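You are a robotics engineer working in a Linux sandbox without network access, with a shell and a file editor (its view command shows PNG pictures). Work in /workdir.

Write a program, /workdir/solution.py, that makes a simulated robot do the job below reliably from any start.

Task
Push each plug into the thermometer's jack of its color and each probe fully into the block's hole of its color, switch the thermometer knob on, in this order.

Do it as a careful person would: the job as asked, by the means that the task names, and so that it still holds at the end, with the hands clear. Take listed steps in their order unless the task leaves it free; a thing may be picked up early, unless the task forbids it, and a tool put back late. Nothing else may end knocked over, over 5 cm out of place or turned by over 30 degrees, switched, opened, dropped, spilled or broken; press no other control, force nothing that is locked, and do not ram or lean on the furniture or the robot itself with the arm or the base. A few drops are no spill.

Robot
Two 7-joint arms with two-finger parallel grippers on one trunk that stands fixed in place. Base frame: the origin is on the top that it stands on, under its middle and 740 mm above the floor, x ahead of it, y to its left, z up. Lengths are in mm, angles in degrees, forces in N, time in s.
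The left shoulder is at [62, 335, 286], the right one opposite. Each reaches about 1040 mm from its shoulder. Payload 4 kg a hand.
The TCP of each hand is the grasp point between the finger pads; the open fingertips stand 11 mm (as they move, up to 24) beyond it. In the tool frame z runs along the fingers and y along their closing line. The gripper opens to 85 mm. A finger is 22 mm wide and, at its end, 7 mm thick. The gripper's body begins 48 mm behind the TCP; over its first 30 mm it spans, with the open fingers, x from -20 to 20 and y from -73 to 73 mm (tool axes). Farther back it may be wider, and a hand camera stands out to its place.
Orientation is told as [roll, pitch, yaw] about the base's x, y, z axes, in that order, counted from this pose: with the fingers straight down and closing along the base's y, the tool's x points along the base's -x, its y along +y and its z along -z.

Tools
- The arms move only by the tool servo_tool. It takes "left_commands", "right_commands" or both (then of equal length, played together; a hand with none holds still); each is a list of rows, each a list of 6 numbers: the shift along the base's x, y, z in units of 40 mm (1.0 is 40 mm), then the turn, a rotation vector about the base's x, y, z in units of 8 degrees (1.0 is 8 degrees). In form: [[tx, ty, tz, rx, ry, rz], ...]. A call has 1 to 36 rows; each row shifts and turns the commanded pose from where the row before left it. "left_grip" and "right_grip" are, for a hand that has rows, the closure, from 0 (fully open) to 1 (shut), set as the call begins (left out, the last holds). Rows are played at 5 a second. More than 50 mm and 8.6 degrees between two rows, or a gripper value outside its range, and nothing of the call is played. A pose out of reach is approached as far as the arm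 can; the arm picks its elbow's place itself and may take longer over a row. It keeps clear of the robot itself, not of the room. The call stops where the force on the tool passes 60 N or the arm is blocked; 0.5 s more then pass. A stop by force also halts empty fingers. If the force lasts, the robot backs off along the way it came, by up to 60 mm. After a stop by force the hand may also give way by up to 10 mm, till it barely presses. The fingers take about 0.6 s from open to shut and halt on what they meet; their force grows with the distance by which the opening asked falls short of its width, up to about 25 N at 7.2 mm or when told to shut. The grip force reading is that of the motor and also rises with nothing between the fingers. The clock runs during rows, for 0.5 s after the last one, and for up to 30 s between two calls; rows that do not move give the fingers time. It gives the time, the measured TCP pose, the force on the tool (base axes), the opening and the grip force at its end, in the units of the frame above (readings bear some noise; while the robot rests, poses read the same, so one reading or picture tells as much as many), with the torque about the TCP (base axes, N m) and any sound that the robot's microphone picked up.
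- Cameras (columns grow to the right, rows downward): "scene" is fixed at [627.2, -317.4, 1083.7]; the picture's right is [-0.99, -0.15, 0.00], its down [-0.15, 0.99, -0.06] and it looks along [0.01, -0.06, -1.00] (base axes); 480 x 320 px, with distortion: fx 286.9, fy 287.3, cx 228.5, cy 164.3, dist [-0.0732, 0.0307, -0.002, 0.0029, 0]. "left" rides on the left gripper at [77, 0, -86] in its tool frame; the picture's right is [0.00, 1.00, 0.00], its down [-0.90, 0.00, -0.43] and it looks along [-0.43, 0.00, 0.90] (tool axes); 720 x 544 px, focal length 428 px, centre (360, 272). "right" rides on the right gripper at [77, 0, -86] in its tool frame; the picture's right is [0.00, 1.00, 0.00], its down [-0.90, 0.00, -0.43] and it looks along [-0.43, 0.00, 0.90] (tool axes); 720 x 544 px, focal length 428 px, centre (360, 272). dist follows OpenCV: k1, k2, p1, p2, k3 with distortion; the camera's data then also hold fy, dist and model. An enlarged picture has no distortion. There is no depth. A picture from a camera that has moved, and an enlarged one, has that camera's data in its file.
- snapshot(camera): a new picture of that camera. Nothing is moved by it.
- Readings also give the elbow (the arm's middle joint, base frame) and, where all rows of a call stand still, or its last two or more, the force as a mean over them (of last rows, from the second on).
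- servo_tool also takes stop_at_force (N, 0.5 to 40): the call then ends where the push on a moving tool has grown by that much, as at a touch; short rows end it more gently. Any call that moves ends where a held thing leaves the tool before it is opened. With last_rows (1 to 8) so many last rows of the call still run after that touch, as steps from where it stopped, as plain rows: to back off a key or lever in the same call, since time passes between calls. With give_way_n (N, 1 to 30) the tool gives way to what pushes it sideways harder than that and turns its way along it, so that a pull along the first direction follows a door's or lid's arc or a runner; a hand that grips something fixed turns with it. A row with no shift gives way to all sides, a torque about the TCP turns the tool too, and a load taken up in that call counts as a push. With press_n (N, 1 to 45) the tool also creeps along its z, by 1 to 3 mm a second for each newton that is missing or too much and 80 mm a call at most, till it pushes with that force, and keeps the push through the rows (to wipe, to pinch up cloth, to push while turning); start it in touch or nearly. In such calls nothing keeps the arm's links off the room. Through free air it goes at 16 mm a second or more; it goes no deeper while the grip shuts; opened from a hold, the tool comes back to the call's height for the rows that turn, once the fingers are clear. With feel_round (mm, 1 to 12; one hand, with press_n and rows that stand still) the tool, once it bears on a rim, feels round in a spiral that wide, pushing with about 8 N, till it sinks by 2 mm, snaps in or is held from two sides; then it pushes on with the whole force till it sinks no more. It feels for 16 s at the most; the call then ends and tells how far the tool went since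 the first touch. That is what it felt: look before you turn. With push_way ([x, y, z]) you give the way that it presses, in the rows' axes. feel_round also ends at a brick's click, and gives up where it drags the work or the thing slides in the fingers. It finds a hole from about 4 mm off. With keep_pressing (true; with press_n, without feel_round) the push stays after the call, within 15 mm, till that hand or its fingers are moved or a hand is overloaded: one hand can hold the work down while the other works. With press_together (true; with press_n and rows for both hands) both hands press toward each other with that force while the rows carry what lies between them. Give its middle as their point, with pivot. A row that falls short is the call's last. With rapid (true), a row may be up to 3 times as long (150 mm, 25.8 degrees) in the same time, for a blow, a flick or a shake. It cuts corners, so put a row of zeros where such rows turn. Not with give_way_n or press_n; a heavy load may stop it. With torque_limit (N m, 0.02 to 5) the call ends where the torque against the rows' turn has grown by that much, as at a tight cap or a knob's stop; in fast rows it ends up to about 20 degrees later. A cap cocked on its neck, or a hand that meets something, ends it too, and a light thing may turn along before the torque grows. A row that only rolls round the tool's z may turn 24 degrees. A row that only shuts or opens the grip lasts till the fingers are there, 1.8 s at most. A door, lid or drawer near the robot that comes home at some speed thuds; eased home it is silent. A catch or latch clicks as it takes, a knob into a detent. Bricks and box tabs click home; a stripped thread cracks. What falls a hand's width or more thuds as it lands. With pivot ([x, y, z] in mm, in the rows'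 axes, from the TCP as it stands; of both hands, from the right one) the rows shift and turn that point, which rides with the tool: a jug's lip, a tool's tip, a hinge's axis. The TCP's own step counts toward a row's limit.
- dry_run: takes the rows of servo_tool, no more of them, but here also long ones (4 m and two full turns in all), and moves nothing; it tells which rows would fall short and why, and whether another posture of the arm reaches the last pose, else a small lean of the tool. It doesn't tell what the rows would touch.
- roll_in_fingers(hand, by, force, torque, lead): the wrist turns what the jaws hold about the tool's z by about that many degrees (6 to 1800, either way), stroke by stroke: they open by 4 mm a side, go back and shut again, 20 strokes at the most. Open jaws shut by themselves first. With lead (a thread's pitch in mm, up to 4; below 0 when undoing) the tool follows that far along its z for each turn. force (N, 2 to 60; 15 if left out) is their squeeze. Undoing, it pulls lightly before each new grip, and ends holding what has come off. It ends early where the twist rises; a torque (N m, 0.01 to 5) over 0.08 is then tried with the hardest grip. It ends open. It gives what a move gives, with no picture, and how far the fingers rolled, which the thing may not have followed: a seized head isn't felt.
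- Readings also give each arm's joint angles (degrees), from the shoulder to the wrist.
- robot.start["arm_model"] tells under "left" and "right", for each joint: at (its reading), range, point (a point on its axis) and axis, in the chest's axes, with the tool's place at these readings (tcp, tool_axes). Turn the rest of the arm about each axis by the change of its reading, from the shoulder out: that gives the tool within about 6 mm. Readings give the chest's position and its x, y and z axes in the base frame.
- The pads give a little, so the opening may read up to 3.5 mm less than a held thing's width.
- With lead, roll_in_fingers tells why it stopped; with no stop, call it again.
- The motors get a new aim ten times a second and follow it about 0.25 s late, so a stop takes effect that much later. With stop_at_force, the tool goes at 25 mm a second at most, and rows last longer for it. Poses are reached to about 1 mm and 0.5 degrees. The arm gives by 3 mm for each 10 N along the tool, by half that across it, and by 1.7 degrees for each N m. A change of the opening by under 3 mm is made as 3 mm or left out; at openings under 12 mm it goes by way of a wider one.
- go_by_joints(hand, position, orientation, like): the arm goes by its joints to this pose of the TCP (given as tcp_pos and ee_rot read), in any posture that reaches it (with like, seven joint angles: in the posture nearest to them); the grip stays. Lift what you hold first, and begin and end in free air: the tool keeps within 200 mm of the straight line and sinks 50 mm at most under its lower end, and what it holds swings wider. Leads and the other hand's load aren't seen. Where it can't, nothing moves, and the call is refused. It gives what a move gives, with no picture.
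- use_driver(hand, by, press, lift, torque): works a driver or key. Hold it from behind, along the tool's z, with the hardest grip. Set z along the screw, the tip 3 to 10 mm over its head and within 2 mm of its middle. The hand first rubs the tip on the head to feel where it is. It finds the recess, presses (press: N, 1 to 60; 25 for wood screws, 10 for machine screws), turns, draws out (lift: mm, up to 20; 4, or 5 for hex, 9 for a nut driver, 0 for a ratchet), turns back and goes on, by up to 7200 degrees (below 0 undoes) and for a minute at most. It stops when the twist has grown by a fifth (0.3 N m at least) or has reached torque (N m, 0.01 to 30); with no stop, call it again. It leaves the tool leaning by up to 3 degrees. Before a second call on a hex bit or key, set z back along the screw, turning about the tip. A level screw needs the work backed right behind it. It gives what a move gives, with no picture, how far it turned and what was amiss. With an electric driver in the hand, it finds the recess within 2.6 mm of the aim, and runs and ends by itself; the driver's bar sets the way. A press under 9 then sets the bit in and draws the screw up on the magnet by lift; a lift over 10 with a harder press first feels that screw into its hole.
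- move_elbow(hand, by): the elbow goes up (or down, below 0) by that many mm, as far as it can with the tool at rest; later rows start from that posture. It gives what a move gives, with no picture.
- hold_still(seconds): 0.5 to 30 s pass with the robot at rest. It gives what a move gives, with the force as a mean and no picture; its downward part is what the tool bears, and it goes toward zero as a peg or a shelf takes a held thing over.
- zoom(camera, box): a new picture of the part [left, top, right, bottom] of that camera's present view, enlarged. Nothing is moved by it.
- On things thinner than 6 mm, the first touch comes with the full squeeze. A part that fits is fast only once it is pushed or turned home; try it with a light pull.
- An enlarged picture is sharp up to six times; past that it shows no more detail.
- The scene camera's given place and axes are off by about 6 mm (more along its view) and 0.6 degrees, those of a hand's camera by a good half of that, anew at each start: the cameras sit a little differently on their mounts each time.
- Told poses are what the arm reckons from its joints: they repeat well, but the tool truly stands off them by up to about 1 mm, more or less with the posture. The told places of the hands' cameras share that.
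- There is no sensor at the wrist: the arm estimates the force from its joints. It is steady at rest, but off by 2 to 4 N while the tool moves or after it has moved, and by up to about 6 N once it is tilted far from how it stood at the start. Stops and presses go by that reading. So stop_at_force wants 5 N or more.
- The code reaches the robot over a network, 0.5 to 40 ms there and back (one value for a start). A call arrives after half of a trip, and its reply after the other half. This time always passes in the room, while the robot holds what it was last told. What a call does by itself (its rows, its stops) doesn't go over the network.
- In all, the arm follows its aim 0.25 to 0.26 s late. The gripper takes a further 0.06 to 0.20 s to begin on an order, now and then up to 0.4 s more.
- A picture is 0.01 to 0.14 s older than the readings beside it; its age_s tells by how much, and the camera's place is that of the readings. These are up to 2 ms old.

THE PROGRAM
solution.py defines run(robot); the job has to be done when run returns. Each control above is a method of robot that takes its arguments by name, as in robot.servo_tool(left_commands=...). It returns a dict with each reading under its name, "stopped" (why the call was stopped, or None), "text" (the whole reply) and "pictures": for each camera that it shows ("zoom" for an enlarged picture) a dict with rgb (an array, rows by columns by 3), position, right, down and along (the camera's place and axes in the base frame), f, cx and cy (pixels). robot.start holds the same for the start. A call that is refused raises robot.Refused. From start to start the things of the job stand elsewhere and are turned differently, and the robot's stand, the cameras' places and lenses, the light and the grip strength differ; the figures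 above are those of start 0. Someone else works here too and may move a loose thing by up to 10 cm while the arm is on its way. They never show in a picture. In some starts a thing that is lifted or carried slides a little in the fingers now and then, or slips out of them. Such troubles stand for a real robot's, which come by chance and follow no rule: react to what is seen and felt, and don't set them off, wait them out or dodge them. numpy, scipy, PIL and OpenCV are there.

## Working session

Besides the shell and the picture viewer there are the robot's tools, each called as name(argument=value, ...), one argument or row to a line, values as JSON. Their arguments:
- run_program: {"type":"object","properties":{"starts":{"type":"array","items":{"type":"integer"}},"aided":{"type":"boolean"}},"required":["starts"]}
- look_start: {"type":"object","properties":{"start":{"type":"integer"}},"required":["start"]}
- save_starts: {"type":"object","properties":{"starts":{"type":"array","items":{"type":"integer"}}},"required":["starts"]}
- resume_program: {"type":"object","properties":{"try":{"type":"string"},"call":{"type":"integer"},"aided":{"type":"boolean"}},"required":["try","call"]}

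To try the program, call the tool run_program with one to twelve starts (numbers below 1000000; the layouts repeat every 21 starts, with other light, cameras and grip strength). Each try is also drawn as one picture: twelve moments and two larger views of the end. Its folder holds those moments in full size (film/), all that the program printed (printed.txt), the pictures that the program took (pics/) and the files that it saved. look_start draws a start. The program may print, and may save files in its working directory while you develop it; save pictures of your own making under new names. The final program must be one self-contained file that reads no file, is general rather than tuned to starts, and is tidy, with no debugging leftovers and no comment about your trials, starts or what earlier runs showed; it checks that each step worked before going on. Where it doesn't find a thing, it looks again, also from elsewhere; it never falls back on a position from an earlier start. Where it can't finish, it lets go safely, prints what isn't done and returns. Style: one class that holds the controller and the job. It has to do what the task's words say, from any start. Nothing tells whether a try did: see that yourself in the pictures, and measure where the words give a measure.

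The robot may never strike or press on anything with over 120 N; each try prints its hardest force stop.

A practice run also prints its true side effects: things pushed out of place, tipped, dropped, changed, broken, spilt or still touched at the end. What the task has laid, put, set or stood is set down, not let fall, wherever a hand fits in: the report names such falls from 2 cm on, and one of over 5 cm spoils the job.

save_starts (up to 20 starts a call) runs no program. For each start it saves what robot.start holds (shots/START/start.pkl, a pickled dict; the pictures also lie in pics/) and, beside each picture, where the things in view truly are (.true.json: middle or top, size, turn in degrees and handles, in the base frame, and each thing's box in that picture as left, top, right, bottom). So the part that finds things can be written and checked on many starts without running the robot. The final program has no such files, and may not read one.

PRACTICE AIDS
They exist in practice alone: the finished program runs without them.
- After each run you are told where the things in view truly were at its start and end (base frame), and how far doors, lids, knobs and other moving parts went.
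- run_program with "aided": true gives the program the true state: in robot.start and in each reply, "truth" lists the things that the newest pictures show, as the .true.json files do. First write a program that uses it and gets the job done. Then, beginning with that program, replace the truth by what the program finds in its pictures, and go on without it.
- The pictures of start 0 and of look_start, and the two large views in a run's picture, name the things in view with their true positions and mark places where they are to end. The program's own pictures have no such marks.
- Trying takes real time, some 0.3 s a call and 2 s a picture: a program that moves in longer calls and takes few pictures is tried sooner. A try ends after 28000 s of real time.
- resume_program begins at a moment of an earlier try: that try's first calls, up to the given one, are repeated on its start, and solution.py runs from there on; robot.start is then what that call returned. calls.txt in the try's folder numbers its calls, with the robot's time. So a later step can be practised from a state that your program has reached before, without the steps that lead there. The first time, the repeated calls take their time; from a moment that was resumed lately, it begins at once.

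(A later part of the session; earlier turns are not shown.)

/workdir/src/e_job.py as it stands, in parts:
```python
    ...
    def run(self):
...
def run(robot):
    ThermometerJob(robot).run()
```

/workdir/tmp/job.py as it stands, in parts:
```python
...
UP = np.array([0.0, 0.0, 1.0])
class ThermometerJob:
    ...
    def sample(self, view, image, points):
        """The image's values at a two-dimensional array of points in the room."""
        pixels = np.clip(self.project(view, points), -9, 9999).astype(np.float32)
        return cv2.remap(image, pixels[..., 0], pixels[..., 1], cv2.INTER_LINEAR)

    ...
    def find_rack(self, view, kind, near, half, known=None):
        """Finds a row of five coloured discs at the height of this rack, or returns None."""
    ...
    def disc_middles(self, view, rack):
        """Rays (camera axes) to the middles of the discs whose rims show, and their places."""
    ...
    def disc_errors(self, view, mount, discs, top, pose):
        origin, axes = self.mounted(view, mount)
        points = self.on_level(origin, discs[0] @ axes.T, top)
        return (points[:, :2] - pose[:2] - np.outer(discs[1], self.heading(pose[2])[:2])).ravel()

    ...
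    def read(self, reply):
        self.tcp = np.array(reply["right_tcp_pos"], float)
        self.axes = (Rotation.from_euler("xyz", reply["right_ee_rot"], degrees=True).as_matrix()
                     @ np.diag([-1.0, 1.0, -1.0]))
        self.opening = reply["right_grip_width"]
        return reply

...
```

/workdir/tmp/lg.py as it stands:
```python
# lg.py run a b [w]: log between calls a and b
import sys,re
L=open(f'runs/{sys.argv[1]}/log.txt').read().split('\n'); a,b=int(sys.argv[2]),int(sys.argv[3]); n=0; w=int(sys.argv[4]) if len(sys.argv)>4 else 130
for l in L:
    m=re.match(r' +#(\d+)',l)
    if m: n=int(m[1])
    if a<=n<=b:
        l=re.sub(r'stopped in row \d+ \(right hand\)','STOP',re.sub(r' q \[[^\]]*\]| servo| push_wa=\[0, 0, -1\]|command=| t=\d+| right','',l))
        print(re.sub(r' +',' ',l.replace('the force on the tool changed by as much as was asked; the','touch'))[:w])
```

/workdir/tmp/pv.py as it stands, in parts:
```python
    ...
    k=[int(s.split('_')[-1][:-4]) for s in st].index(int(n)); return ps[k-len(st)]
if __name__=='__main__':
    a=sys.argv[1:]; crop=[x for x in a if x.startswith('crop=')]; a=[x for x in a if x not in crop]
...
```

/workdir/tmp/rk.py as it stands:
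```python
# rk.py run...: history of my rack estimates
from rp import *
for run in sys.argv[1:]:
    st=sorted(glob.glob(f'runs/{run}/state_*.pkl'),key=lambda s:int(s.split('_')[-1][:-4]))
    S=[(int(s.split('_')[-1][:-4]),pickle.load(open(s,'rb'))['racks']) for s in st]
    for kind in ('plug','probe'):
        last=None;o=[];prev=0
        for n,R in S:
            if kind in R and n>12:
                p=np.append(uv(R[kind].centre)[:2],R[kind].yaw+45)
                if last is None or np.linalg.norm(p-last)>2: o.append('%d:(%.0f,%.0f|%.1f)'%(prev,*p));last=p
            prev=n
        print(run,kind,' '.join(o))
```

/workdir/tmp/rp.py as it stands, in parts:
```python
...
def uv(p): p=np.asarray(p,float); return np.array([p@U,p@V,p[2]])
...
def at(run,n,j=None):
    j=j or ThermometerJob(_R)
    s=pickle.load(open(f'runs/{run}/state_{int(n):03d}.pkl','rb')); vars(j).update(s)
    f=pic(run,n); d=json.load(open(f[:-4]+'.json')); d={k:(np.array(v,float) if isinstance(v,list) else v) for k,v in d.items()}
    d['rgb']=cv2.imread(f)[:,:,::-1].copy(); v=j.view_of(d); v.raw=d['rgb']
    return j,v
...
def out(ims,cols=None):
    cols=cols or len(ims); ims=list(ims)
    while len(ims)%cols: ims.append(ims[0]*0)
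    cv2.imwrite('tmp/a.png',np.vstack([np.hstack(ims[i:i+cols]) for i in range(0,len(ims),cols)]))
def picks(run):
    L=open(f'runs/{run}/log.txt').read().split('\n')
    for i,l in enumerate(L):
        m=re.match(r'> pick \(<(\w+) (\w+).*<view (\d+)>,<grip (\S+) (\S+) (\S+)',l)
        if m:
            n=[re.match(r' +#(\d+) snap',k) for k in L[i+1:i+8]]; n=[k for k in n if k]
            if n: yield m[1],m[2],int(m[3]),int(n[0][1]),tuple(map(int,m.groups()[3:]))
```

run_program(
  starts=[0,1,4,5,8,10],
  aided=true,
)

```text
start 0: the program ran to its end; ended at 713 s after 407 calls; force stops 0; side effects: none; picture: runs/010_start0/film.png
truly, at the start (base frame, mm): red lead middle [872.0, -500.0, 2.0]; red plug middle [793.0, -599.0, 6.0], turned -49.0 degrees; red probe middle [738.0, -589.0, 7.0], turned -49.0 degrees; yellow lead middle [829.0, -430.0, 2.0]; yellow plug middle [749.0, -528.0, 6.0], turned -48.0 degrees; yellow probe middle [695.0, -518.0, 7.0], turned -48.0 degrees; green lead middle [477.0, -141.0, 2.0]; green plug middle [405.0, -246.0, 6.0], turned -44.0 degrees; green probe middle [351.0, -240.0, 7.0], turned -44.0 degrees; blue lead middle [939.0, -522.0, 2.0]; blue plug middle [893.0, -640.0, 6.0], turned -31.0 degrees; blue probe middle [838.0, -647.0, 7.0], turned -31.0 degrees; purple lead middle [573.0, -187.0, 2.0]; purple plug middle [492.0, -285.0, 6.0], turned -49.0 degrees; purple probe middle [438.0, -275.0, 7.0], turned -49.0 degrees; thermometer knob middle [666.0, -441.0, 43.0], turned to 0.0 degrees (shut 0.0, open 90.0)
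truly, at the end (base frame, mm): red lead middle [602.0, -396.0, 76.0]; red plug middle [516.0, -293.0, 49.0], turned -66.0 degrees; red probe middle [574.0, -506.0, 10.0], turned -79.0 degrees; yellow lead middle [637.0, -337.0, 29.0]; yellow plug middle [549.0, -319.0, 49.0], turned -42.0 degrees; yellow probe middle [709.0, -503.0, 7.0], turned 27.0 degrees; green lead middle [548.0, -256.0, 42.0]; green plug middle [581.0, -346.0, 49.0], turned -25.0 degrees; green probe middle [440.0, -332.0, 7.0], turned 174.0 degrees; blue lead middle [612.0, -477.0, 41.0]; blue plug middle [614.0, -373.0, 49.0], turned -61.0 degrees; blue probe middle [579.0, -388.0, 43.0], turned -16.0 degrees; purple lead middle [567.0, -285.0, 42.0]; purple plug middle [646.0, -399.0, 50.0], turned -46.0 degrees; purple probe middle [428.0, -347.0, 7.0], turned 2.0 degrees; thermometer knob middle [609.0, -435.0, 44.0], turned to 0.0 degrees (shut 0.0, open 90.0)
truly, parts that move: thermometer knob turns from 0 (shut) to 90 (open) degrees: 0 at the start, 0 to 0.2 on the way, 0 at the end
('green', 'yellow', 'blue', 'red', 'purple')
blue plug there is no way to grip it
red plug its socket is not to be seen
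blue plug there is no way to grip it
blue plug it does not go in
purple probe it does not sit well in the fingers
red probe its socket is not to be seen
Traceback (most recent call last):
  File "solution.py", line 1145, in run
    try: ThermometerJob(_Robot(robot)).run()
         ~~~~~~~~~~~~~~~~~~~~~~~~~~~~~~~~~^^
  File "solution.py", line 1157, in _run
    self.install_all("probe", order[::-1])
    ~~~~~~~~~~~~~~~~^^^^^^^^^^^^^^^^^^^^^^
  File "solution.py", line 1017, in install_all
    self.sweep([name])
    ~~~~~~~~~~^^^^^^^^
  File "solution.py", line 1122, in g
    try: r=f(self,*a,**k)
           ~^^^^^^^^^^^^^
  File "solution.py", line 730, in sweep
    view = self.look_at(self.table_point(along, inward), distance, tilt, swing)
  File "solution.py", line 668, in look_at
    self.travel(pose, self.safe_height())
    ~~~~~~~~~~~^^^^^^^^^^^^^^^^^^^^^^^^^^
  File "solution.py", line 627, in travel
    self.unwind()
    ~~~~~~~~~~~^^
  File "solution.py", line 1122, in g
    try: r=f(self,*a,**k)
           ~^^^^^^^^^^^^^
  File "solution.py", line 638, in unwind
    self.read(self.robot.go_by_joints(hand="right", position=tcp.tolist(),
              ~~~~~~~~~~~~~~~~~~~~~~~^^^^^^^^^^^^^^^^^^^^^^^^^^^^^^^^^^^^^
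  File "solution.py", line 1109, in call
    out=getattr(s.r,name)(**k)
Refused: it found no way there; nothing moved
real 705 s

start 1: the program ran to its end; ended at 447 s after 242 calls; force stops 0; side effects: th unit tipped; th purple plug is still touched; th red plug does not stay where it was left; picture: runs/010_start1/film.png
truly, at the start (base frame, mm): red lead middle [849.0, -498.0, 2.0]; red plug middle [788.0, -608.0, 6.0], turned -39.0 degrees; red probe middle [732.0, -607.0, 7.0], turned -39.0 degrees; yellow lead middle [836.0, -367.0, 2.0]; yellow plug middle [798.0, -488.0, 6.0], turned -27.0 degrees; yellow probe middle [744.0, -498.0, 7.0], turned -27.0 degrees; green lead middle [579.0, -88.0, 2.0]; green plug middle [504.0, -190.0, 6.0], turned -46.0 degrees; green probe middle [450.0, -183.0, 7.0], turned -46.0 degrees; blue lead middle [990.0, -508.0, 2.0]; blue plug middle [937.0, -622.0, 6.0], turned -35.0 degrees; blue probe middle [882.0, -626.0, 7.0], turned -35.0 degrees; purple lead middle [580.0, -186.0, 2.0]; purple plug middle [504.0, -287.0, 6.0], turned -46.0 degrees; purple probe middle [450.0, -279.0, 7.0], turned -46.0 degrees; thermometer knob middle [660.0, -455.0, 43.0], turned to 0.0 degrees (shut 0.0, open 90.0)
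truly, at the end (base frame, mm): red lead middle [556.0, -550.0, 104.0]; red plug middle [544.0, -634.0, 59.0], turned 75.0 degrees; red probe middle [659.0, -544.0, 6.0], turned -105.0 degrees; yellow lead middle [553.0, -540.0, 40.0]; yellow plug middle [553.0, -603.0, 86.0], turned 96.0 degrees; yellow probe middle [738.0, -465.0, 7.0], turned 108.0 degrees; green lead middle [616.0, -264.0, 44.0]; green plug middle [467.0, -367.0, 6.0], turned -18.0 degrees; green probe middle [585.0, -194.0, 7.0], turned 105.0 degrees; blue lead middle [588.0, -534.0, 66.0]; blue plug middle [571.0, -540.0, 139.0], turned -12.0 degrees; blue probe middle [788.0, -555.0, 7.0], turned 83.0 degrees; purple lead middle [560.0, -418.0, 90.0]; purple plug middle [581.0, -508.0, 170.0], turned -25.0 degrees; purple probe middle [432.0, -257.0, 7.0], turned -139.0 degrees; thermometer knob middle [629.0, -515.0, 146.0], turned to 0.1 degrees (shut 0.0, open 90.0)
truly, parts that move: thermometer knob turns from 0 (shut) to 90 (open) degrees: 0 at the start, 0 to 0.2 on the way, 0.1 at the end
('green', 'yellow', 'blue', 'red', 'purple')
green plug its socket is not to be seen
purple plug its socket is not to be seen
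Traceback (most recent call last):
  File "solution.py", line 1018, in install_all
    self.install(name)
    ~~~~~~~~~~~~^^^^^^
  File "solution.py", line 1122, in g
    try: r=f(self,*a,**k)
           ~^^^^^^^^^^^^^
  File "solution.py", line 1006, in install
    return self.seat()
           ~~~~~~~~~^^
  File "solution.py", line 1122, in g
    try: r=f(self,*a,**k)
           ~^^^^^^^^^^^^^
  File "solution.py", line 976, in seat
    hole = self.aim()
  File "solution.py", line 934, in aim
    raise self.Setback("its socket is not to be seen")
<run_path>.ThermometerJob.Setback: its socket is not to be seen

During handling of the above exception, another exception occurred:

Traceback (most recent call last):
  File "solution.py", line 1145, in run
    try: ThermometerJob(_Robot(robot)).run()
         ~~~~~~~~~~~~~~~~~~~~~~~~~~~~~~~~~^^
  File "solution.py", line 1155, in _run
    self.install_all("plug", order)
    ~~~~~~~~~~~~~~~~^^^^^^^^^^^^^^^
  File "solution.py", line 1025, in install_all
    self.lay_down()
    ~~~~~~~~~~~~~^^
  File "solution.py", line 1122, in g
    try: r=f(self,*a,**k)
           ~^^^^^^^^^^^^^
  File "solution.py", line 886, in lay_down
    self.travel(above, self.CARRY_HEIGHT[part.kind])
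    ~~~~~~~~~~~^^^^^^^^^^^^^^^^^^^^^^^^^^^^^^^^^^^^^
  File "solution.py", line 628, in travel
    raise self.Setback("the arm did not get where it was sent")
<run_path>.ThermometerJob.Setback: the arm did not get where it was sent
real 468 s

start 4: the program ran to its end; ended at 780 s after 429 calls; force stops 0; side effects: th red probe is still touched; th yellow lead is still touched; picture: runs/010_start4/film.png
truly, at the start (base frame, mm): red lead middle [862.0, -489.0, 2.0]; red plug middle [794.0, -596.0, 6.0], turned -42.0 degrees; red probe middle [738.0, -591.0, 7.0], turned -42.0 degrees; yellow lead middle [809.0, -405.0, 2.0]; yellow plug middle [752.0, -518.0, 6.0], turned -36.0 degrees; yellow probe middle [698.0, -520.0, 7.0], turned -36.0 degrees; green lead middle [485.0, -105.0, 2.0]; green plug middle [436.0, -222.0, 6.0], turned -32.0 degrees; green probe middle [382.0, -227.0, 7.0], turned -32.0 degrees; blue lead middle [956.0, -502.0, 2.0]; blue plug middle [898.0, -614.0, 6.0], turned -37.0 degrees; blue probe middle [843.0, -615.0, 7.0], turned -37.0 degrees; purple lead middle [530.0, -179.0, 2.0]; purple plug middle [484.0, -297.0, 6.0], turned -31.0 degrees; purple probe middle [429.0, -304.0, 7.0], turned -31.0 degrees; thermometer knob middle [654.0, -453.0, 43.0], turned to 0.0 degrees (shut 0.0, open 90.0)
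truly, at the end (base frame, mm): red lead middle [589.0, -357.0, 225.0]; red probe middle [582.0, -346.0, 308.0], turned 163.0 degrees; yellow lead middle [581.0, -342.0, 248.0]; yellow plug middle [598.0, -338.0, 68.0], turned -48.0 degrees; yellow probe middle [559.0, -327.0, 171.0], turned 174.0 degrees; green lead middle [580.0, -281.0, 42.0]; green plug middle [626.0, -370.0, 66.0], turned -45.0 degrees; green probe middle [458.0, -334.0, 7.0], turned -175.0 degrees; blue lead middle [610.0, -459.0, 68.0]; purple lead middle [593.0, -308.0, 57.0]; purple plug middle [683.0, -431.0, 62.0], turned -45.0 degrees; purple probe middle [430.0, -306.0, 7.0], turned 164.0 degrees; thermometer knob middle [641.0, -461.0, 49.0], turned to 0.0 degrees (shut 0.0, open 90.0); meat thermometer middle [608.0, -384.0, 32.0], turned -47.0 degrees; probe block middle [706.0, -263.0, 40.0], turned -44.0 degrees
truly, parts that move: thermometer knob turns from 0 (shut) to 90 (open) degrees: 0 at the start, 0 to 0.3 on the way, 0 at the end
('green', 'purple', 'yellow', 'red', 'blue')
red plug its socket is not to be seen
blue probe its socket is not to be seen
red probe its socket is not to be seen
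yellow probe its socket is not to be seen
purple probe its socket is not to be seen
green probe its socket is not to be seen
blue probe it lies otherwise than it seemed
red probe its socket is not to be seen
Traceback (most recent call last):
  File "solution.py", line 1145, in run
    try: ThermometerJob(_Robot(robot)).run()
         ~~~~~~~~~~~~~~~~~~~~~~~~~~~~~~~~~^^
  File "solution.py", line 1157, in _run
    self.install_all("probe", order[::-1])
    ~~~~~~~~~~~~~~~~^^^^^^^^^^^^^^^^^^^^^^
  File "solution.py", line 1018, in install_all
    self.install(name)
    ~~~~~~~~~~~~^^^^^^
  File "solution.py", line 1122, in g
    try: r=f(self,*a,**k)
           ~^^^^^^^^^^^^^
  File "solution.py", line 1006, in install
    return self.seat()
           ~~~~~~~~~^^
  File "solution.py", line 1122, in g
    try: r=f(self,*a,**k)
           ~^^^^^^^^^^^^^
  File "solution.py", line 976, in seat
    hole = self.aim()
  File "solution.py", line 934, in aim
    raise self.Setback("its socket is not to be seen")
<run_path>.ThermometerJob.Setback: its socket is not to be seen
real 741 s

start 5: the program ran to its end; ended at 214 s after 103 calls; force stops 0; side effects: none; picture: runs/010_start5/film.png
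truly, at the start (base frame, mm): red lead middle [870.0, -482.0, 3.0]; red plug middle [799.0, -586.0, 6.0], turned -44.0 degrees; red probe middle [743.0, -581.0, 7.0], turned -44.0 degrees; yellow lead middle [819.0, -419.0, 2.0]; yellow plug middle [751.0, -526.0, 6.0], turned -41.0 degrees; yellow probe middle [697.0, -524.0, 7.0], turned -41.0 degrees; green lead middle [551.0, -45.0, 2.0]; green plug middle [509.0, -164.0, 6.0], turned -29.0 degrees; green probe middle [454.0, -173.0, 7.0], turned -29.0 degrees; blue lead middle [943.0, -489.0, 3.0]; blue plug middle [934.0, -615.0, 6.0], turned -12.0 degrees; blue probe middle [883.0, -639.0, 7.0], turned -17.0 degrees; purple lead middle [641.0, -117.0, 2.0]; purple plug middle [575.0, -218.0, 6.0], turned -43.0 degrees; purple probe middle [521.0, -213.0, 7.0], turned -43.0 degrees; thermometer knob middle [656.0, -459.0, 43.0], turned to 0.0 degrees (shut 0.0, open 90.0)
truly, at the end (base frame, mm): red lead middle [785.0, -462.0, 8.0]; red plug middle [784.0, -573.0, 6.0], turned -150.0 degrees; red probe middle [719.0, -570.0, 7.0], turned 127.0 degrees; yellow lead middle [709.0, -371.0, 79.0]; yellow plug middle [600.0, -341.0, 46.0], turned -31.0 degrees; yellow probe middle [686.0, -515.0, 7.0], turned 149.0 degrees; green lead middle [534.0, -304.0, 27.0]; green plug middle [425.0, -321.0, 6.0], turned -2.0 degrees; green probe middle [506.0, -153.0, 7.0], turned -144.0 degrees; blue lead middle [655.0, -477.0, 25.0]; blue plug middle [475.0, -402.0, 7.0], turned -141.0 degrees; blue probe middle [851.0, -623.0, 7.0], turned -134.0 degrees; purple lead middle [637.0, -134.0, 2.0]; purple plug middle [575.0, -218.0, 6.0], turned -43.0 degrees; purple probe middle [506.0, -240.0, 7.0], turned -55.0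 degrees; meat thermometer middle [612.0, -391.0, 17.0], turned -41.0 degrees
truly, parts that move: thermometer knob turns from 0 (shut) to 90 (open) degrees: 0 at the start, 0 to 0 on the way, -0 at the end
('green', 'yellow', 'blue', 'red', 'purple')
green plug its socket is not to be seen
blue plug no place to look from
red plug no place to look from
purple plug no place to look from
green plug no place to look from
blue plug no place to look from
red plug no place to look from
Traceback (most recent call last):
  File "solution.py", line 1145, in run
    try: ThermometerJob(_Robot(robot)).run()
         ~~~~~~~~~~~~~~~~~~~~~~~~~~~~~~~~~^^
  File "solution.py", line 1155, in _run
    self.install_all("plug", order)
    ~~~~~~~~~~~~~~~~^^^^^^^^^^^^^^^
  File "solution.py", line 1017, in install_all
    self.sweep([name])
    ~~~~~~~~~~^^^^^^^^
  File "solution.py", line 1122, in g
    try: r=f(self,*a,**k)
           ~^^^^^^^^^^^^^
  File "solution.py", line 730, in sweep
    view = self.look_at(self.table_point(along, inward), distance, tilt, swing)
  File "solution.py", line 670, in look_at
    raise self.Setback("no place to look from")
<run_path>.ThermometerJob.Setback: no place to look from
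real 162 s

start 8: the program ran to its end; ended at 219 s after 127 calls; force stops 0; side effects: none; picture: runs/010_start8/film.png
truly, at the start (base frame, mm): red lead middle [881.0, -444.0, 2.0]; red plug middle [823.0, -556.0, 6.0], turned -35.0 degrees; red probe middle [768.0, -559.0, 7.0], turned -35.0 degrees; yellow lead middle [813.0, -426.0, 2.0]; yellow plug middle [739.0, -529.0, 6.0], turned -45.0 degrees; yellow probe middle [685.0, -523.0, 7.0], turned -45.0 degrees; green lead middle [503.0, -115.0, 2.0]; green plug middle [436.0, -222.0, 6.0], turned -42.0 degrees; green probe middle [381.0, -218.0, 7.0], turned -42.0 degrees; blue lead middle [954.0, -449.0, 2.0]; blue plug middle [940.0, -575.0, 6.0], turned -16.0 degrees; blue probe middle [889.0, -596.0, 7.0], turned -16.0 degrees; purple lead middle [561.0, -198.0, 2.0]; purple plug middle [494.0, -306.0, 6.0], turned -41.0 degrees; purple probe middle [440.0, -303.0, 7.0], turned -41.0 degrees; thermometer knob middle [654.0, -453.0, 43.0], turned to 0.0 degrees (shut 0.0, open 90.0)
truly, at the end (base frame, mm): red lead middle [880.0, -444.0, 2.0]; red plug middle [823.0, -556.0, 6.0], turned -35.0 degrees; red probe middle [769.0, -559.0, 7.0], turned -35.0 degrees; yellow lead middle [713.0, -368.0, 76.0]; yellow plug middle [606.0, -332.0, 46.0], turned -40.0 degrees; yellow probe middle [680.0, -520.0, 7.0], turned -33.0 degrees; green lead middle [577.0, -263.0, 40.0]; green plug middle [636.0, -361.0, 46.0], turned -43.0 degrees; green probe middle [375.0, -191.0, 7.0], turned 66.0 degrees; blue lead middle [954.0, -449.0, 2.0]; blue plug middle [940.0, -575.0, 6.0], turned -16.0 degrees; blue probe middle [889.0, -596.0, 7.0], turned -16.0 degrees; purple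 lead middle [561.0, -198.0, 2.0]; purple plug middle [494.0, -306.0, 6.0], turned -41.0 degrees; purple probe middle [440.0, -303.0, 7.0], turned -41.0 degrees; thermometer knob middle [654.0, -453.0, 43.0], turned to 0.0 degrees (shut 0.0, open 90.0)
truly, parts that move: thermometer knob turns from 0 (shut) to 90 (open) degrees: 0 at the start, 0 to 0 on the way, 0 at the end
('green', 'yellow', 'blue', 'red', 'purple')
blue plug there is no way to grip it
red plug no clear way for the hand
purple plug there is no way to grip it
blue plug there is no way to grip it
red plug no clear way for the hand
purple plug there is no way to grip it
blue plug there is no way to grip it
Traceback (most recent call last):
  File "solution.py", line 1145, in run
    try: ThermometerJob(_Robot(robot)).run()
         ~~~~~~~~~~~~~~~~~~~~~~~~~~~~~~~~~^^
  File "solution.py", line 1155, in _run
    self.install_all("plug", order)
    ~~~~~~~~~~~~~~~~^^^^^^^^^^^^^^^
  File "solution.py", line 1018, in install_all
    self.install(name)
    ~~~~~~~~~~~~^^^^^^
  File "solution.py", line 1122, in g
    try: r=f(self,*a,**k)
           ~^^^^^^^^^^^^^
  File "solution.py", line 1002, in install
    raise self.Setback("there is no way to grip it")
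<run_path>.ThermometerJob.Setback: there is no way to grip it
real 140 s

start 10: the program ran to its end; ended at 808 s after 461 calls; force stops 0; side effects: none; picture: runs/010_start10/film.png
truly, at the start (base frame, mm): red lead middle [841.0, -501.0, 2.0]; red plug middle [776.0, -610.0, 6.0], turned -41.0 degrees; red probe middle [721.0, -607.0, 7.0], turned -41.0 degrees; yellow lead middle [821.0, -390.0, 2.0]; yellow plug middle [767.0, -504.0, 6.0], turned -35.0 degrees; yellow probe middle [712.0, -507.0, 7.0], turned -35.0 degrees; green lead middle [525.0, -117.0, 2.0]; green plug middle [454.0, -221.0, 6.0], turned -44.0 degrees; green probe middle [399.0, -216.0, 7.0], turned -44.0 degrees; blue lead middle [964.0, -551.0, 2.0]; blue plug middle [881.0, -648.0, 6.0], turned -50.0 degrees; blue probe middle [827.0, -636.0, 7.0], turned -50.0 degrees; purple lead middle [542.0, -191.0, 2.0]; purple plug middle [481.0, -302.0, 6.0], turned -38.0 degrees; purple probe middle [427.0, -303.0, 7.0], turned -38.0 degrees; thermometer knob middle [652.0, -444.0, 43.0], turned to 0.0 degrees (shut 0.0, open 90.0)
truly, at the end (base frame, mm): red lead middle [611.0, -364.0, 67.0]; red plug middle [534.0, -274.0, 9.0], turned 117.0 degrees; red probe middle [561.0, -442.0, 6.0], turned -128.0 degrees; yellow lead middle [702.0, -362.0, 64.0]; yellow plug middle [588.0, -338.0, 47.0], turned -28.0 degrees; yellow probe middle [697.0, -490.0, 7.0], turned 157.0 degrees; green lead middle [703.0, -266.0, 89.0]; green plug middle [623.0, -361.0, 47.0], turned -37.0 degrees; green probe middle [711.0, -277.0, 74.0], turned -66.0 degrees; blue lead middle [713.0, -335.0, 117.0]; blue plug middle [659.0, -383.0, 46.0], turned -42.0 degrees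; purple lead middle [753.0, -321.0, 89.0]; purple plug middle [694.0, -405.0, 46.0], turned -76.0 degrees; purple probe middle [775.0, -330.0, 70.0], turned -68.0 degrees; thermometer knob middle [662.0, -446.0, 43.0], turned to 0.0 degrees (shut 0.0, open 90.0); meat thermometer middle [608.0, -385.0, 17.0], turned -32.0 degrees
truly, parts that move: thermometer knob turns from 0 (shut) to 90 (open) degrees: 0 at the start, 0 to 0.9 on the way, 0 at the end
('yellow', 'red', 'blue', 'green', 'purple')
red plug no clear way for the hand
red plug its socket is not to be seen
blue probe the fingers did not close on it
red probe its socket is not to be seen
yellow probe there is no way to grip it
blue probe it slipped out of the fingers
red probe its socket is not to be seen
yellow probe there is no way to grip it
red probe there is no way to grip it
Traceback (most recent call last):
  File "solution.py", line 1145, in run
    try: ThermometerJob(_Robot(robot)).run()
         ~~~~~~~~~~~~~~~~~~~~~~~~~~~~~~~~~^^
  File "solution.py", line 1157, in _run
    self.install_all("probe", order[::-1])
    ~~~~~~~~~~~~~~~~^^^^^^^^^^^^^^^^^^^^^^
  File "solution.py", line 1018, in install_all
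    self.install(name)
    ~~~~~~~~~~~~^^^^^^
  File "solution.py", line 1122, in g
    try: r=f(self,*a,**k)
           ~^^^^^^^^^^^^^
  File "solution.py", line 1002, in install
    raise self.Setback("there is no way to grip it")
<run_path>.ThermometerJob.Setback: there is no way to grip it
real 814 s
```

```bash
cd /workdir; python3 tmp/rk.py 010_start{0,1,4,5,8,10}; grep -h "^mount" runs/010_start*/log.txt | cut -c1-200; grep -n "!!" runs/010_start{1,4,5,8}/log.txt | head -8; python3 tmp/lg.py 010_start1 195 242 120 | grep -v "^ truth\|loose"
```

```text
010_start0 plug 11:(705,211|1.0) 51:(710,207|-0.1) 208:(710,204|-0.9) 306:(715,205|-0.3) 324:(712,208|2.3)
010_start0 probe 11:(728,303|-6.7)
010_start1 plug 11:(710,195|1.4) 121:(708,197|1.0) 218:(713,194|-0.8)
010_start1 probe 11:(695,293|-7.8)
010_start4 plug 11:(706,195|-0.0) 209:(705,188|-0.3) 220:(700,187|2.1) 356:(698,186|1.2)
010_start4 probe 11:(685,313|0.8)
010_start5 plug 11:(707,186|3.6)
010_start5 probe 11:(710,300|0.3)
010_start8 plug 11:(705,195|-0.2)
010_start8 probe 11:(689,314|-2.6)
010_start10 plug 11:(694,196|2.3) 243:(697,195|1.4) 341:(696,185|12.8)
010_start10 probe 11:(699,305|4.3) 42:(699,307|4.9) 53:(699,305|4.1) 105:(699,307|4.0) 132:(699,305|4.3) 459:(698,307|5.1)
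mount [-0.1 -1.3  0.4 -0.3 -0.3 -0.1] (<rack plug [705.3 211.4  34. ] 1.0>,<rack probe [727.5 302.5  80. ] -6.7>) -44.53134552558518
mount [ 2.1 -2.2  1.2 -0.2 -0.2 -0.1] (<rack plug [709.9 195.4  34. ] 1.4>,<rack probe [695.  292.9  80. ] -7.8>) -45.14939075060665
mount [-0.5 -4.3 -0.9 -0.3 -0.  -0.1] (<rack plug [694.5 195.8  34. ] 2.3>,<rack probe [698.8 305.3  80. ] 4.3>) -44.669900121895814
mount [-0.   4.6 -0.8 -0.1 -0.   0.1] (<rack plug [705.6 194.8  34. ] -0.0>,<rack probe [685.3 313.4  80. ] 0.8>) -45.00298125626157
mount [-0.6 -0.  -1.4  0.   0.1 -0. ] (<rack plug [706.9 186.   34. ] 3.6>,<rack probe [710.3 300.   80. ] 0.3>) -44.9165470620374
mount [-1.1 -1.4 -3.4 -0.2 -0.  -0. ] (<rack plug [704.8 194.5  34. ] -0.2>,<rack probe [688.6 313.6  80. ] -2.6>) -45.17001455674961
runs/010_start1/log.txt:43:!! seat its socket is not to be seen
runs/010_start1/log.txt:342:!! seat its socket is not to be seen
runs/010_start1/log.txt:356:!! lay_down the arm did not get where it was sent
runs/010_start4/log.txt:234:!! seat its socket is not to be seen
runs/010_start4/log.txt:422:!! seat its socket is not to be seen
runs/010_start4/log.txt:456:!! seat its socket is not to be seen
runs/010_start4/log.txt:513:!! seat its socket is not to be seen
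runs/010_start4/log.txt:547:!! seat its socket is not to be seen
 #195 snapshot
< inspect (<purple plug c=[675. 44.7 6. ] hd=134 sl=-0 m=0.05>,<view 195>)
< choose_grip <grip 33 0 6 cost 0>
> pick (<purple plug c=[675. 44.7 6. ] hd=134 sl=-0 m=0.05>,<view 195>,<grip 33 0 6 cost 0>)
 #196 3 grip=0.47 [667.5 -20.4 144.1] F [2.7 1.6 1.1] w 44.8 
 #197 15 [666.2 54.7 81. ] F [-0.6 -1. -1. ] w 44.8 
 #198 snapshot
 #199 3 grip=0.73 [666.3 54.7 81.2] F [-0.6 -0.9 -1.1] w 22.8 
 #200 3 [669.3 49.4 48.6] F [ 1.3 0.4 -0.5] w 22.8 
 #201 7 stop_at=6 [669.7 49.4 29.7] F [ 0.9 0.1 -1.5] w 22.8 
 #202 4 grip=1.0 [669.6 49.7 29.7] F [ 1.4 0.3 -1.6] w 11.6 
 #203 4 [669. 49.3 74.8] F [ 1.8 0.9 -1.5] w 11.6 
> seat ()
 #204 16 [794.6 116.6 135.2] F [3.2 0.4 1.1] w 11.6 
 #205 snapshot
 #206 7 [792.3 180.9 99.3] F [2.6 0.1 1.7] w 11.6 
 #207 snapshot
< find_hole [791.9 197.3 34. ]
< fit_held <purple plug c=[791.5 200.6 87.1] hd=88 sl=84 m=11.83>
 #208 1 [792. 176.1 87.2] F [2.5 1.3 2. ] w 11.6 
 #209 6 stop_at=6 [792.8 175.9 76.3] F [2.4 0.8 0.6] w 11.6 
 #210 2 [792.2 176.7 76. ] F [2.8 0. 0.4] w 11.6 
 #211 7 stop_at=6 [792.1 176.5 68.2] F [ 3.3 -0.4 2.5] w 11.6 STOP: touch 
 #212 3 press_n=12 feel_ro=4 [796.8 175. 62.2] F [ 3. -0.1 9.3] w 11.6 
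< push_in False
 #213 snapshot
< standing_out None
 #214 6 [797.1 172.5 91.9] F [2.3 0.2 1.5] w 11.6 
 #215 6 [794.1 116.7 132.4] F [2.2 0.3 2.9] w 11.6 
 #216 snapshot
 #217 7 [795. 66. 181.8] F [2.8 1.3 1.3] w 11.6 
 #218 snapshot
 #219 12 [797.1 176.6 95.8] F [1.2 1.1 1.7] w 11.6 
 #220 snapshot
< find_hole [796.7 193. 34. ]
< fit_held <purple plug c=[797.3 196.6 85.4] hd=87 sl=87 m=8.67>
 #221 1 [796.2 172.4 86.6] F [1.7 0.7 1.8] w 11.6 
 #222 6 stop_at=6 [796.6 172.6 75.5] F [2.8 0.1 1.2] w 11.6 
 #223 2 [796.5 172.5 75.5] F [2.4 0.3 1.3] w 11.6 
 #224 7 stop_at=6 [796.2 172.3 65.1] F [ 3.7 0.1 -0.7] w 11.6 STOP: touch 
 #225 8 press_n=20 [796.6 172.6 59.3] F [ 0.3 -2.8 14.2] w 11.6 
< push_in False
 #226 snapshot
< standing_out 3.50
 #227 7 [796.8 171.7 83.4] F [ 2.5 -0.3 -4.5] w 12.3 
 #228 7 [796.3 113.1 131.8] F [ 1.1 0.8 -4.5] w 14.8 
 #229 snapshot
 #230 7 [794.5 62.9 181.9] F [ 3.4 1.1 -3.7] w 12.7 
 #231 snapshot
 #232 7 [795.3 22. 240.2] F [ 3.3 -0.6 -4.9] w 12.0 
 #233 snapshot
!! seat its socket is not to be seen
> lay_down ()
 #234 19 [768.6 56.5 75.4] F [-2.6 -2.8 25.4] w 12.3 heard: snap
> unwind ()
 #235 7 [764.7 54.9 182. ] F [-0.6 -0.1 -5.5] w 12.0 
 #236 go_by hand=right positio=[579.5, -501.9, 182.0] orienta=[0.4000000000000069, -23.700000000000003, -75.100000000000
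 #237 9 [767.4 55.2 73. ] F [-3.7 -3.7 26.4] w 12.0 
> unwind ()
 #238 7 [764.2 54.7 184.1] F [ 0.9 1.1 -7.8] w 12.0 
 #239 go_by hand=right positio=[579.1, -501.7, 184.1] orienta=[0.20000000000000664, -23.69999999999999, -75.100000000000
 #240 9 [765.4 56.5 71.9] F [-4.9 -1.8 22.8] w 12.0 
> unwind ()
 #241 7 [764.1 54.7 186.1] F [-0.3 -0.1 -7.7] w 11.6 
 #242 go_by hand=right positio=[579.0, -501.6, 186.1] orienta=[0.2000000000000003, -23.799999999999994, -75.1] like=[16.
!! lay_down the arm did not get where it was sent
Traceback (most recent call last):
 File "solution.py", line 1018, in install_all
 self.install(name)
 ~~~~~~~~~~~~^^^^^^
 File "solution.py", line 1122, in g
 try: r=f(self,*a,**k)
 ~^^^^^^^^^^^^^
 File "solution.py", line 1006, in install
 return self.seat()
 ~~~~~~~~~^^
 File "solution.py", line 1122, in g
 try: r=f(self,*a,**k)
 ~^^^^^^^^^^^^^
 File "solution.py", line 976, in seat
 hole = self.aim()
 File "solution.py", line 934, in aim
 raise self.Setback("its socket is not to be seen")
<run_path>.ThermometerJob.Setback: its socket is not to be seen

During handling of the above exception, another exception occurred:

Traceback (most recent call last):
 File "solution.py", line 1145, in run
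 try: ThermometerJob(_Robot(robot)).run()
 ~~~~~~~~~~~~~~~~~~~~~~~~~~~~~~~~~^^
 File "solution.py", line 1155, in _run
 self.install_all("plug", order)
 ~~~~~~~~~~~~~~~~^^^^^^^^^^^^^^^
 File "solution.py", line 1025, in install_all
 self.lay_down()
 ~~~~~~~~~~~~~^^
 File "solution.py", line 1122, in g
 try: r=f(self,*a,**k)
 ~^^^^^^^^^^^^^
 File "solution.py", line 886, in lay_down
 self.travel(above, self.CARRY_HEIGHT[part.kind])
 ~~~~~~~~~~~^^^^^^^^^^^^^^^^^^^^^^^^^^^^^^^^^^^^^
 File "solution.py", line 628, in travel
 raise self.Setback("the arm did not get where it was sent")
<run_path>.ThermometerJob.Setback: the arm did not get where it was sent
```

```bash
cd /workdir && python3 tmp/lg.py 010_start1 26 33 100 | grep snap;  python3 tmp/pv.py 010_start1 0.6 3 186 205 207 213 220 226 2>&1 | tail -1; ls runs/010_start1/state_* | sed 's/.*state_//;s/.pkl//' | sort -n | xargs
```

```text
 #26 snapshot
 #28 snapshot
 #30 snapshot
ValueError: 186 is not in list
003 005 007 009 011 014 016 019 026 028 030 037 039 042 053 056 063 065 067 073 076 078 080 089 093 095 097 100 111 114 121 123 132 136 138 141 152 155 162 164 166 175 179 181 184 195 198 205 207 213 216 218 220 226 229 231 233
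```

```bash
cd /workdir && python3 tmp/pv.py 010_start1 0.62 3 26 28 30 184 207 226
```

```text
(no output)
```

View /workdir/tmp/a.png

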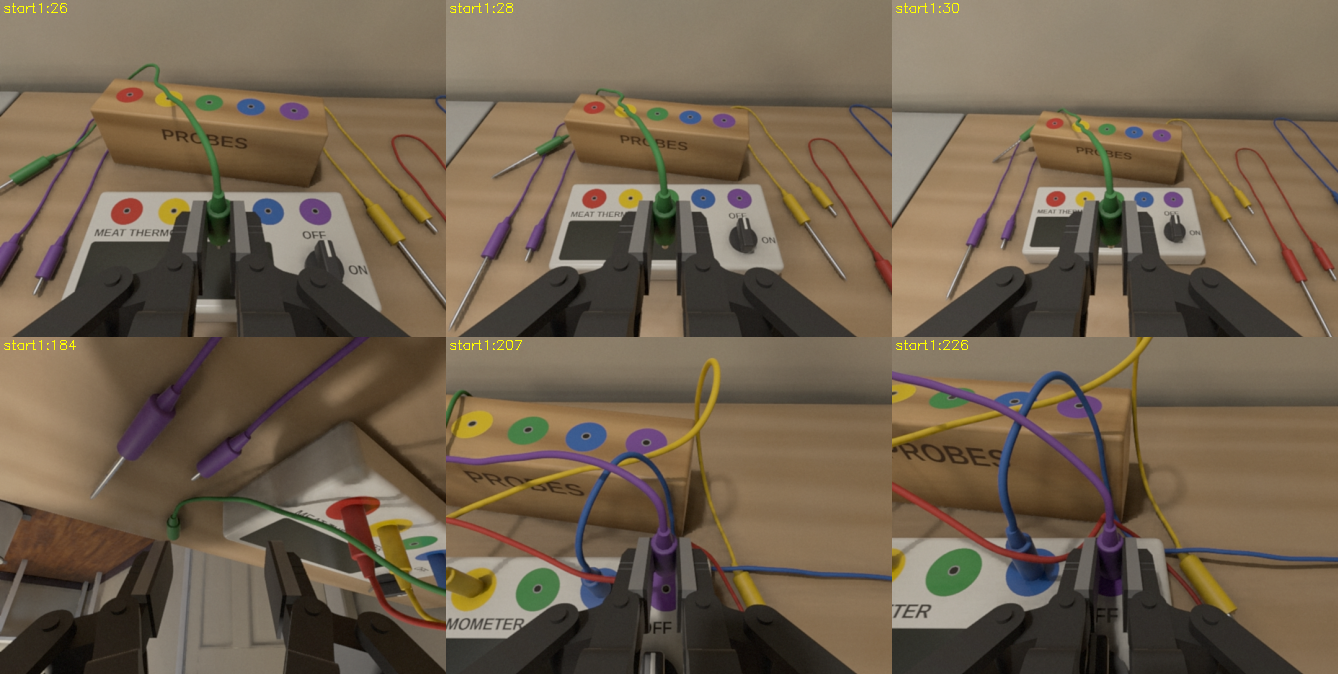

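```bash
cd /workdir && cat > tmp/t6.py <<'E'
from rp import *
for a in sys.argv[1:]:
    if ':' in a: run,a=a.split(':')
    j,v=at(run,a); kind=j.held.kind if j.held else 'plug'; rack=j.racks[kind]
    o=[]
    for half in (10,130):
        f=j.find_rack(v,kind,rack.centre,half,rack)
        if not f: o.append('none'); continue
        d=j.disc_middles(v,f)
        o.append(f'{uv(f.centre)} {f.yaw+45:.1f} {d[1]} '+(str(j.disc_errors(v,j.mount,d,rack.top,np.array([*rack.centre[:2],rack.yaw]))) if half==10 and len(d[1]) else ''))
    print(run,a,kind,uv(rack.centre),'%.1f'%(rack.yaw+45),o)
E
for r in 0 4 5 10; do grep -B6 "!! seat its socket" runs/010_start$r/log.txt | grep snapshot | awk -v r=$r 'NR%3==1{printf "010_start%s:%s ",r,substr($1,2)}'; done > tmp/l.txt; cat tmp/l.txt; echo; python3 tmp/t6.py 010_start1:26 28 30 $(cat tmp/l.txt)
```

```text
010_start0:158 010_start0:395 010_start4:154 010_start4:283 010_start4:306 010_start4:345 010_start4:368 010_start4:392 010_start4:425 010_start5:26 010_start10:203 010_start10:353 010_start10:398 
010_start1 26 plug [710.2 195.3  34. ] 1.5 ['none', 'none']
010_start1 28 plug [710.2 195.3  34. ] 1.5 ['none', 'none']
010_start1 30 plug [710.2 195.3  34. ] 1.5 ['none', 'none']
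010_start0 158 plug [710.2 206.4  34. ] -0.4 ['none', 'none']
010_start0 395 probe [728.3 303.   80. ] -6.8 ['none', 'none']
010_start4 154 plug [705.7 194.6  34. ] 0.0 ['none', 'none']
010_start4 283 probe [685.7 312.1  80. ] 0.7 ['none', 'none']
010_start4 306 probe [685.4 313.6  80. ] 0.8 ['none', 'none']
010_start4 345 probe [685.4 313.5  80. ] 0.8 ['none', 'none']
010_start4 368 probe [685.7 313.7  80. ] 0.8 ['none', 'none']
010_start4 392 probe [685.5 313.7  80. ] 0.8 ['none', 'none']
010_start4 425 probe [685.4 313.6  80. ] 0.8 ['none', 'none']
010_start5 26 plug [706.7 186.   34. ] 3.7 ['none', 'none']
010_start10 203 plug [694.2 195.4  34. ] 2.3 ['none', 'none']
010_start10 353 probe [698.7 305.5  80. ] 4.4 ['none', 'none']
010_start10 398 probe [699.1 305.2  80. ] 4.4 ['none', 'none']
```

```bash
cd /workdir && cat > tmp/ov.py <<'E'
# ov.py run...: rectified overview at each sweep (first view) ; args run:n also allowed
from rp import *
def top(run,n,z=25,s=0.55):
    j,v=at(run,n)
    uu,vv=np.meshgrid(np.arange(400,1060,1/s),np.arange(400,-20,-1/s))
    P=uu[...,None]*U+vv[...,None]*V+z*UP
    im=j.sample(v,(255*(v.raw[:,:,::-1]/255.)**0.75).astype(np.uint8),P)
    cv2.putText(im,f'{run[9:]}:{n}',(3,12),0,0.45,(0,255,255),1); return im
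if __name__=='__main__':
    ims=[];cols=4
    for a in sys.argv[1:]:
        if a.startswith('c='): cols=int(a[2:]); continue
        if ':' in a: r,ns=a.split(':'); ims+=[top(r,n) for n in ns.split(',')]; continue
        L=open(f'runs/{a}/log.txt').read().split('\n')
        for i,l in enumerate(L):
            if l.startswith('> sweep'):
                m=[re.match(r' +#(\d+) snap',k) for k in L[i+1:i+6]]; m=[k for k in m if k]
                if m: print(a[9:],m[0][1],l[10:30],end='; ')
    if ims: out(ims,cols)
E
python3 tmp/ov.py 010_start4 010_start10 010_start0
```

```text
4 14 (green,plug))); 4 41 (purple,plug))); 4 69 (yellow,plug))); 4 126 (red,plug))); 4 165 (blue,plug))); 4 235 (red,plug))); 4 264 )); 4 269 (blue,probe))); 4 294 (red,probe))); 4 317 (yellow,probe))); 4 356 (purple,probe))); 4 379 (green,probe))); 4 403 (blue,probe))); 4 413 (red,probe))); 10 14 (yellow,plug))); 10 57 (red,plug))); 10 65 (blue,plug))); 10 109 (green,plug))); 10 136 (purple,plug))); 10 177 (red,plug))); 10 214 (red,plug))); 10 260 )); 10 265 (purple,probe))); 10 296 (green,probe))); 10 327 (blue,probe))); 10 341 (red,probe))); 10 364 (yellow,probe))); 10 371 (blue,probe))); 10 386 (red,probe))); 10 409 (yellow,probe))); 10 416 (blue,probe))); 10 459 (red,probe))); 0 14 (green,plug))); 0 66 (yellow,plug))); 0 108 (blue,plug))); 0 115 (red,plug))); 0 212 (blue,plug))); 0 219 (red,plug))); 0 249 (blue,plug))); 0 324 (blue,plug))); 0 353 )); 0 358 (purple,probe))); 0 383 (red,probe))); 
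```

```bash
cd /workdir && python3 tmp/ov.py 010_start4:41,69,126,264 010_start10:57,109,136,260 010_start0:66,108,249,353
```

```text
(no output)
```

View /workdir/tmp/a.png

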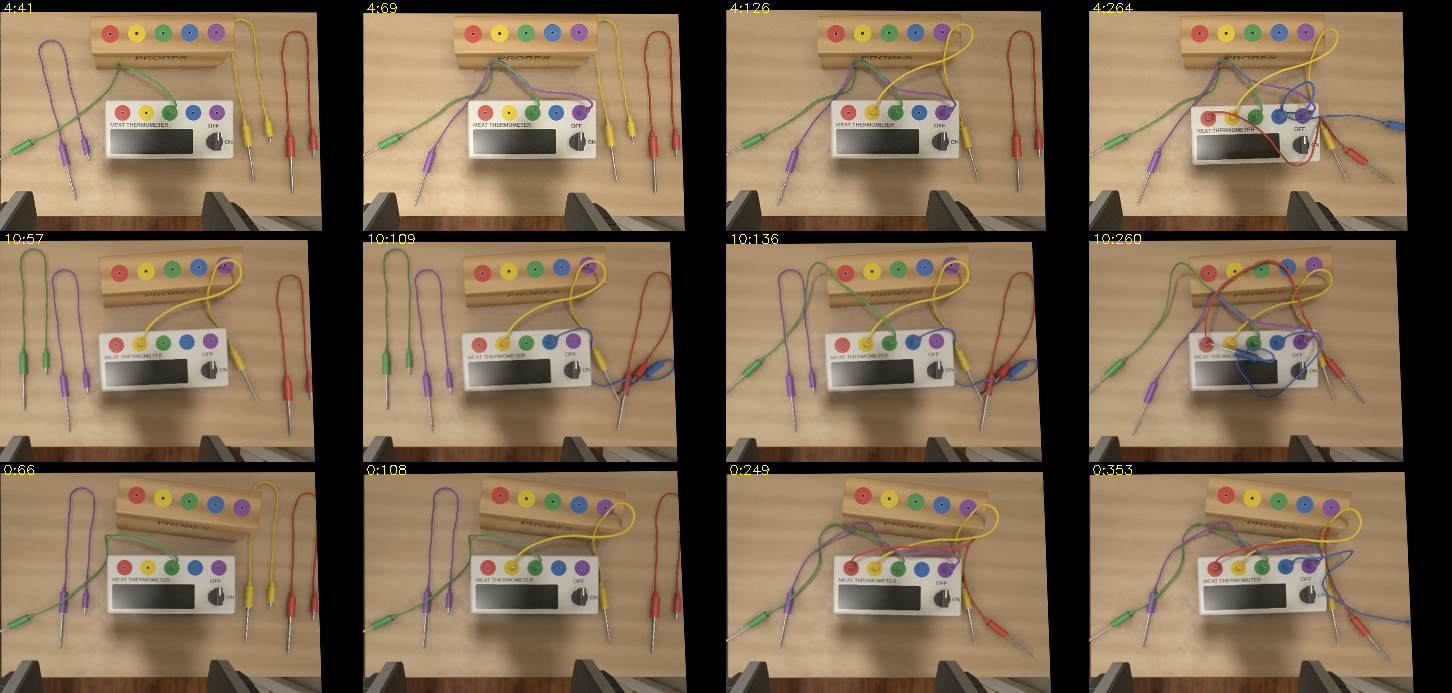

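```bash
cd /workdir && python3 tmp/lg.py 010_start8 88 112 135 | grep -v "truth\|^loose"; python3 tmp/lg.py 010_start5 96 103 150 | head -14;  grep "#10[0-3] " runs/010_start5/log.txt | cut -c1-170
```

```text
 #88 10 [866.8 65.5 301.7] F [ 2.1 -0. 0. ] w 85.2 
 #89 snapshot
> install ((blue,plug))
> inspect ((blue,plug))
 #90 10 [994.5 197.7 126.5] F [ 0.9 1.5 -0.3] w 85.2 
 #91 snapshot
< inspect (<blue plug c=[1070.1 259.8 6. ] hd=119 sl=-0 m=0.06>,<view 91>)
< choose_grip None
< choose_grip None
!! install there is no way to grip it
 #92 3 grip=0.0 [994.4 197.9 126.4] F [ 1. 1.5 -0.2] w 85.2 
> sweep (((red,plug)))
 #93 15 [614.4 91.6 345.6] F [-0.3 1.7 -0.6] w 85.2 
 #94 snapshot
> install ((red,plug))
> inspect ((red,plug))
 #95 14 [943. 127. 143.8] F [ 1.6 2.4 -1.1] w 85.2 
 #96 snapshot
< inspect (<red plug c=[973.7 191.2 6. ] hd=100 sl=0 m=0.05>,<view 96>)
< choose_grip None
< choose_grip <grip -35 -15 6 cost 17>
> pick (<red plug c=[973.7 191.2 6. ] hd=100 sl=0 m=0.05>,<view 96>,<grip -35 -15 6 cost 17>)
 #97 3 grip=0.47 [942.7 127.1 143.6] F [ 1.5 2.4 -1.1] w 45.2 
!! pick no clear way for the hand
 #98 3 grip=0.0 [942.7 127.1 143.6] F [ 1.5 2.4 -1.1] w 85.2 
> sweep (((purple,plug)))
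 #99 14 [613.9 92.8 346.2] F [0. 0.7 0.3] w 85.2 
 #100 snapshot
> install ((purple,plug))
> inspect ((purple,plug))
 #101 9 [563.7 64.9 144.1] F [0.4 1.8 1.5] w 85.2 
 #102 snapshot
< inspect (<purple plug c=[565.5 135.6 6. ] hd=94 sl=0 m=0.05>,<view 102>)
< choose_grip None
< choose_grip None
!! install there is no way to grip it
 #103 3 grip=0.0 [563.9 65. 144.3] F [0.4 1.7 1.4] w 85.2 
> sweep (((blue,plug)))
 #104 8 [615.2 92.5 346. ] F [ 0.2 -0.1 0.9] w 85.2 
 #105 snapshot
 #106 10 [867.9 66. 301.6] F [ 1.2 2. -0.7] w 85.2 
 #107 snapshot
> install ((blue,plug))
> inspect ((blue,plug))
 #108 10 [993.9 198.3 126.3] F [0.3 2. 0. ] w 85.2 
 #109 snapshot
< inspect (<blue plug c=[1070. 259.9 6. ] hd=119 sl=-0 m=0.06>,<view 109>)
< choose_grip None
< choose_grip None
!! install there is no way to grip it
 #110 3 grip=0.0 [993.8 198.3 126.4] F [0.3 2. 0.1] w 85.2 
> sweep (((red,plug)))
 #111 15 [614.5 91.9 345.9] F [ 0. 0.6 -0.5] w 85.2 
 #112 snapshot
> install ((red,plug))
> inspect ((red,plug))
 #96 12 stop_at=6 [643.6 49.6 24.6] F [-1.4 1.8 4. ] w 12.0 STOP: touch
 #97 3 grip=0.69 [643.7 49.6 24.5] F [-0.9 1.6 2.7] w 26.0 
 #98 5 [685.5 49.9 67.3] F [-2.2 0.1 -1.1] w 25.6 
> inspect ((blue,plug))
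!! inspect no place to look from
 #99 3 grip=0.0 [685.4 49.9 67.1] F [-2.2 0.1 -1.1] w 85.3 
> sweep (((red,plug)))
!! sweep no place to look from
 #100 3 grip=0.0 [685.4 49.9 67.1] F [-2.2 0.1 -1.2] w 85.3 
> sweep (((purple,plug)))
!! sweep no place to look from
 #101 3 grip=0.0 [685.4 49.9 67.1] F [-2.2 0.1 -1.2] w 85.3 
> sweep (((green,plug)))
!! sweep no place to look from
    #100 t=198 servo command=3 grip=0.0 [685.4  49.9  67.1] q [-30  80 -19  34  -4 117 152] F [-2.2  0.1 -1.2] w 85.3 
    #101 t=204 servo command=3 grip=0.0 [685.4  49.9  67.1] q [-30  80 -19  34  -4 117 152] F [-2.2  0.1 -1.2] w 85.3 
    #102 t=209 servo command=3 grip=0.0 [685.4  49.9  67.1] q [-30  80 -19  34  -4 117 152] F [-2.3  0.1 -1.3] w 85.3 
    #103 t=214 servo command=3 grip=0.0 [685.4  49.9  67.1] q [-30  80 -19  34  -4 117 152] F [-2.2  0.1 -1.2] w 85.3 
```

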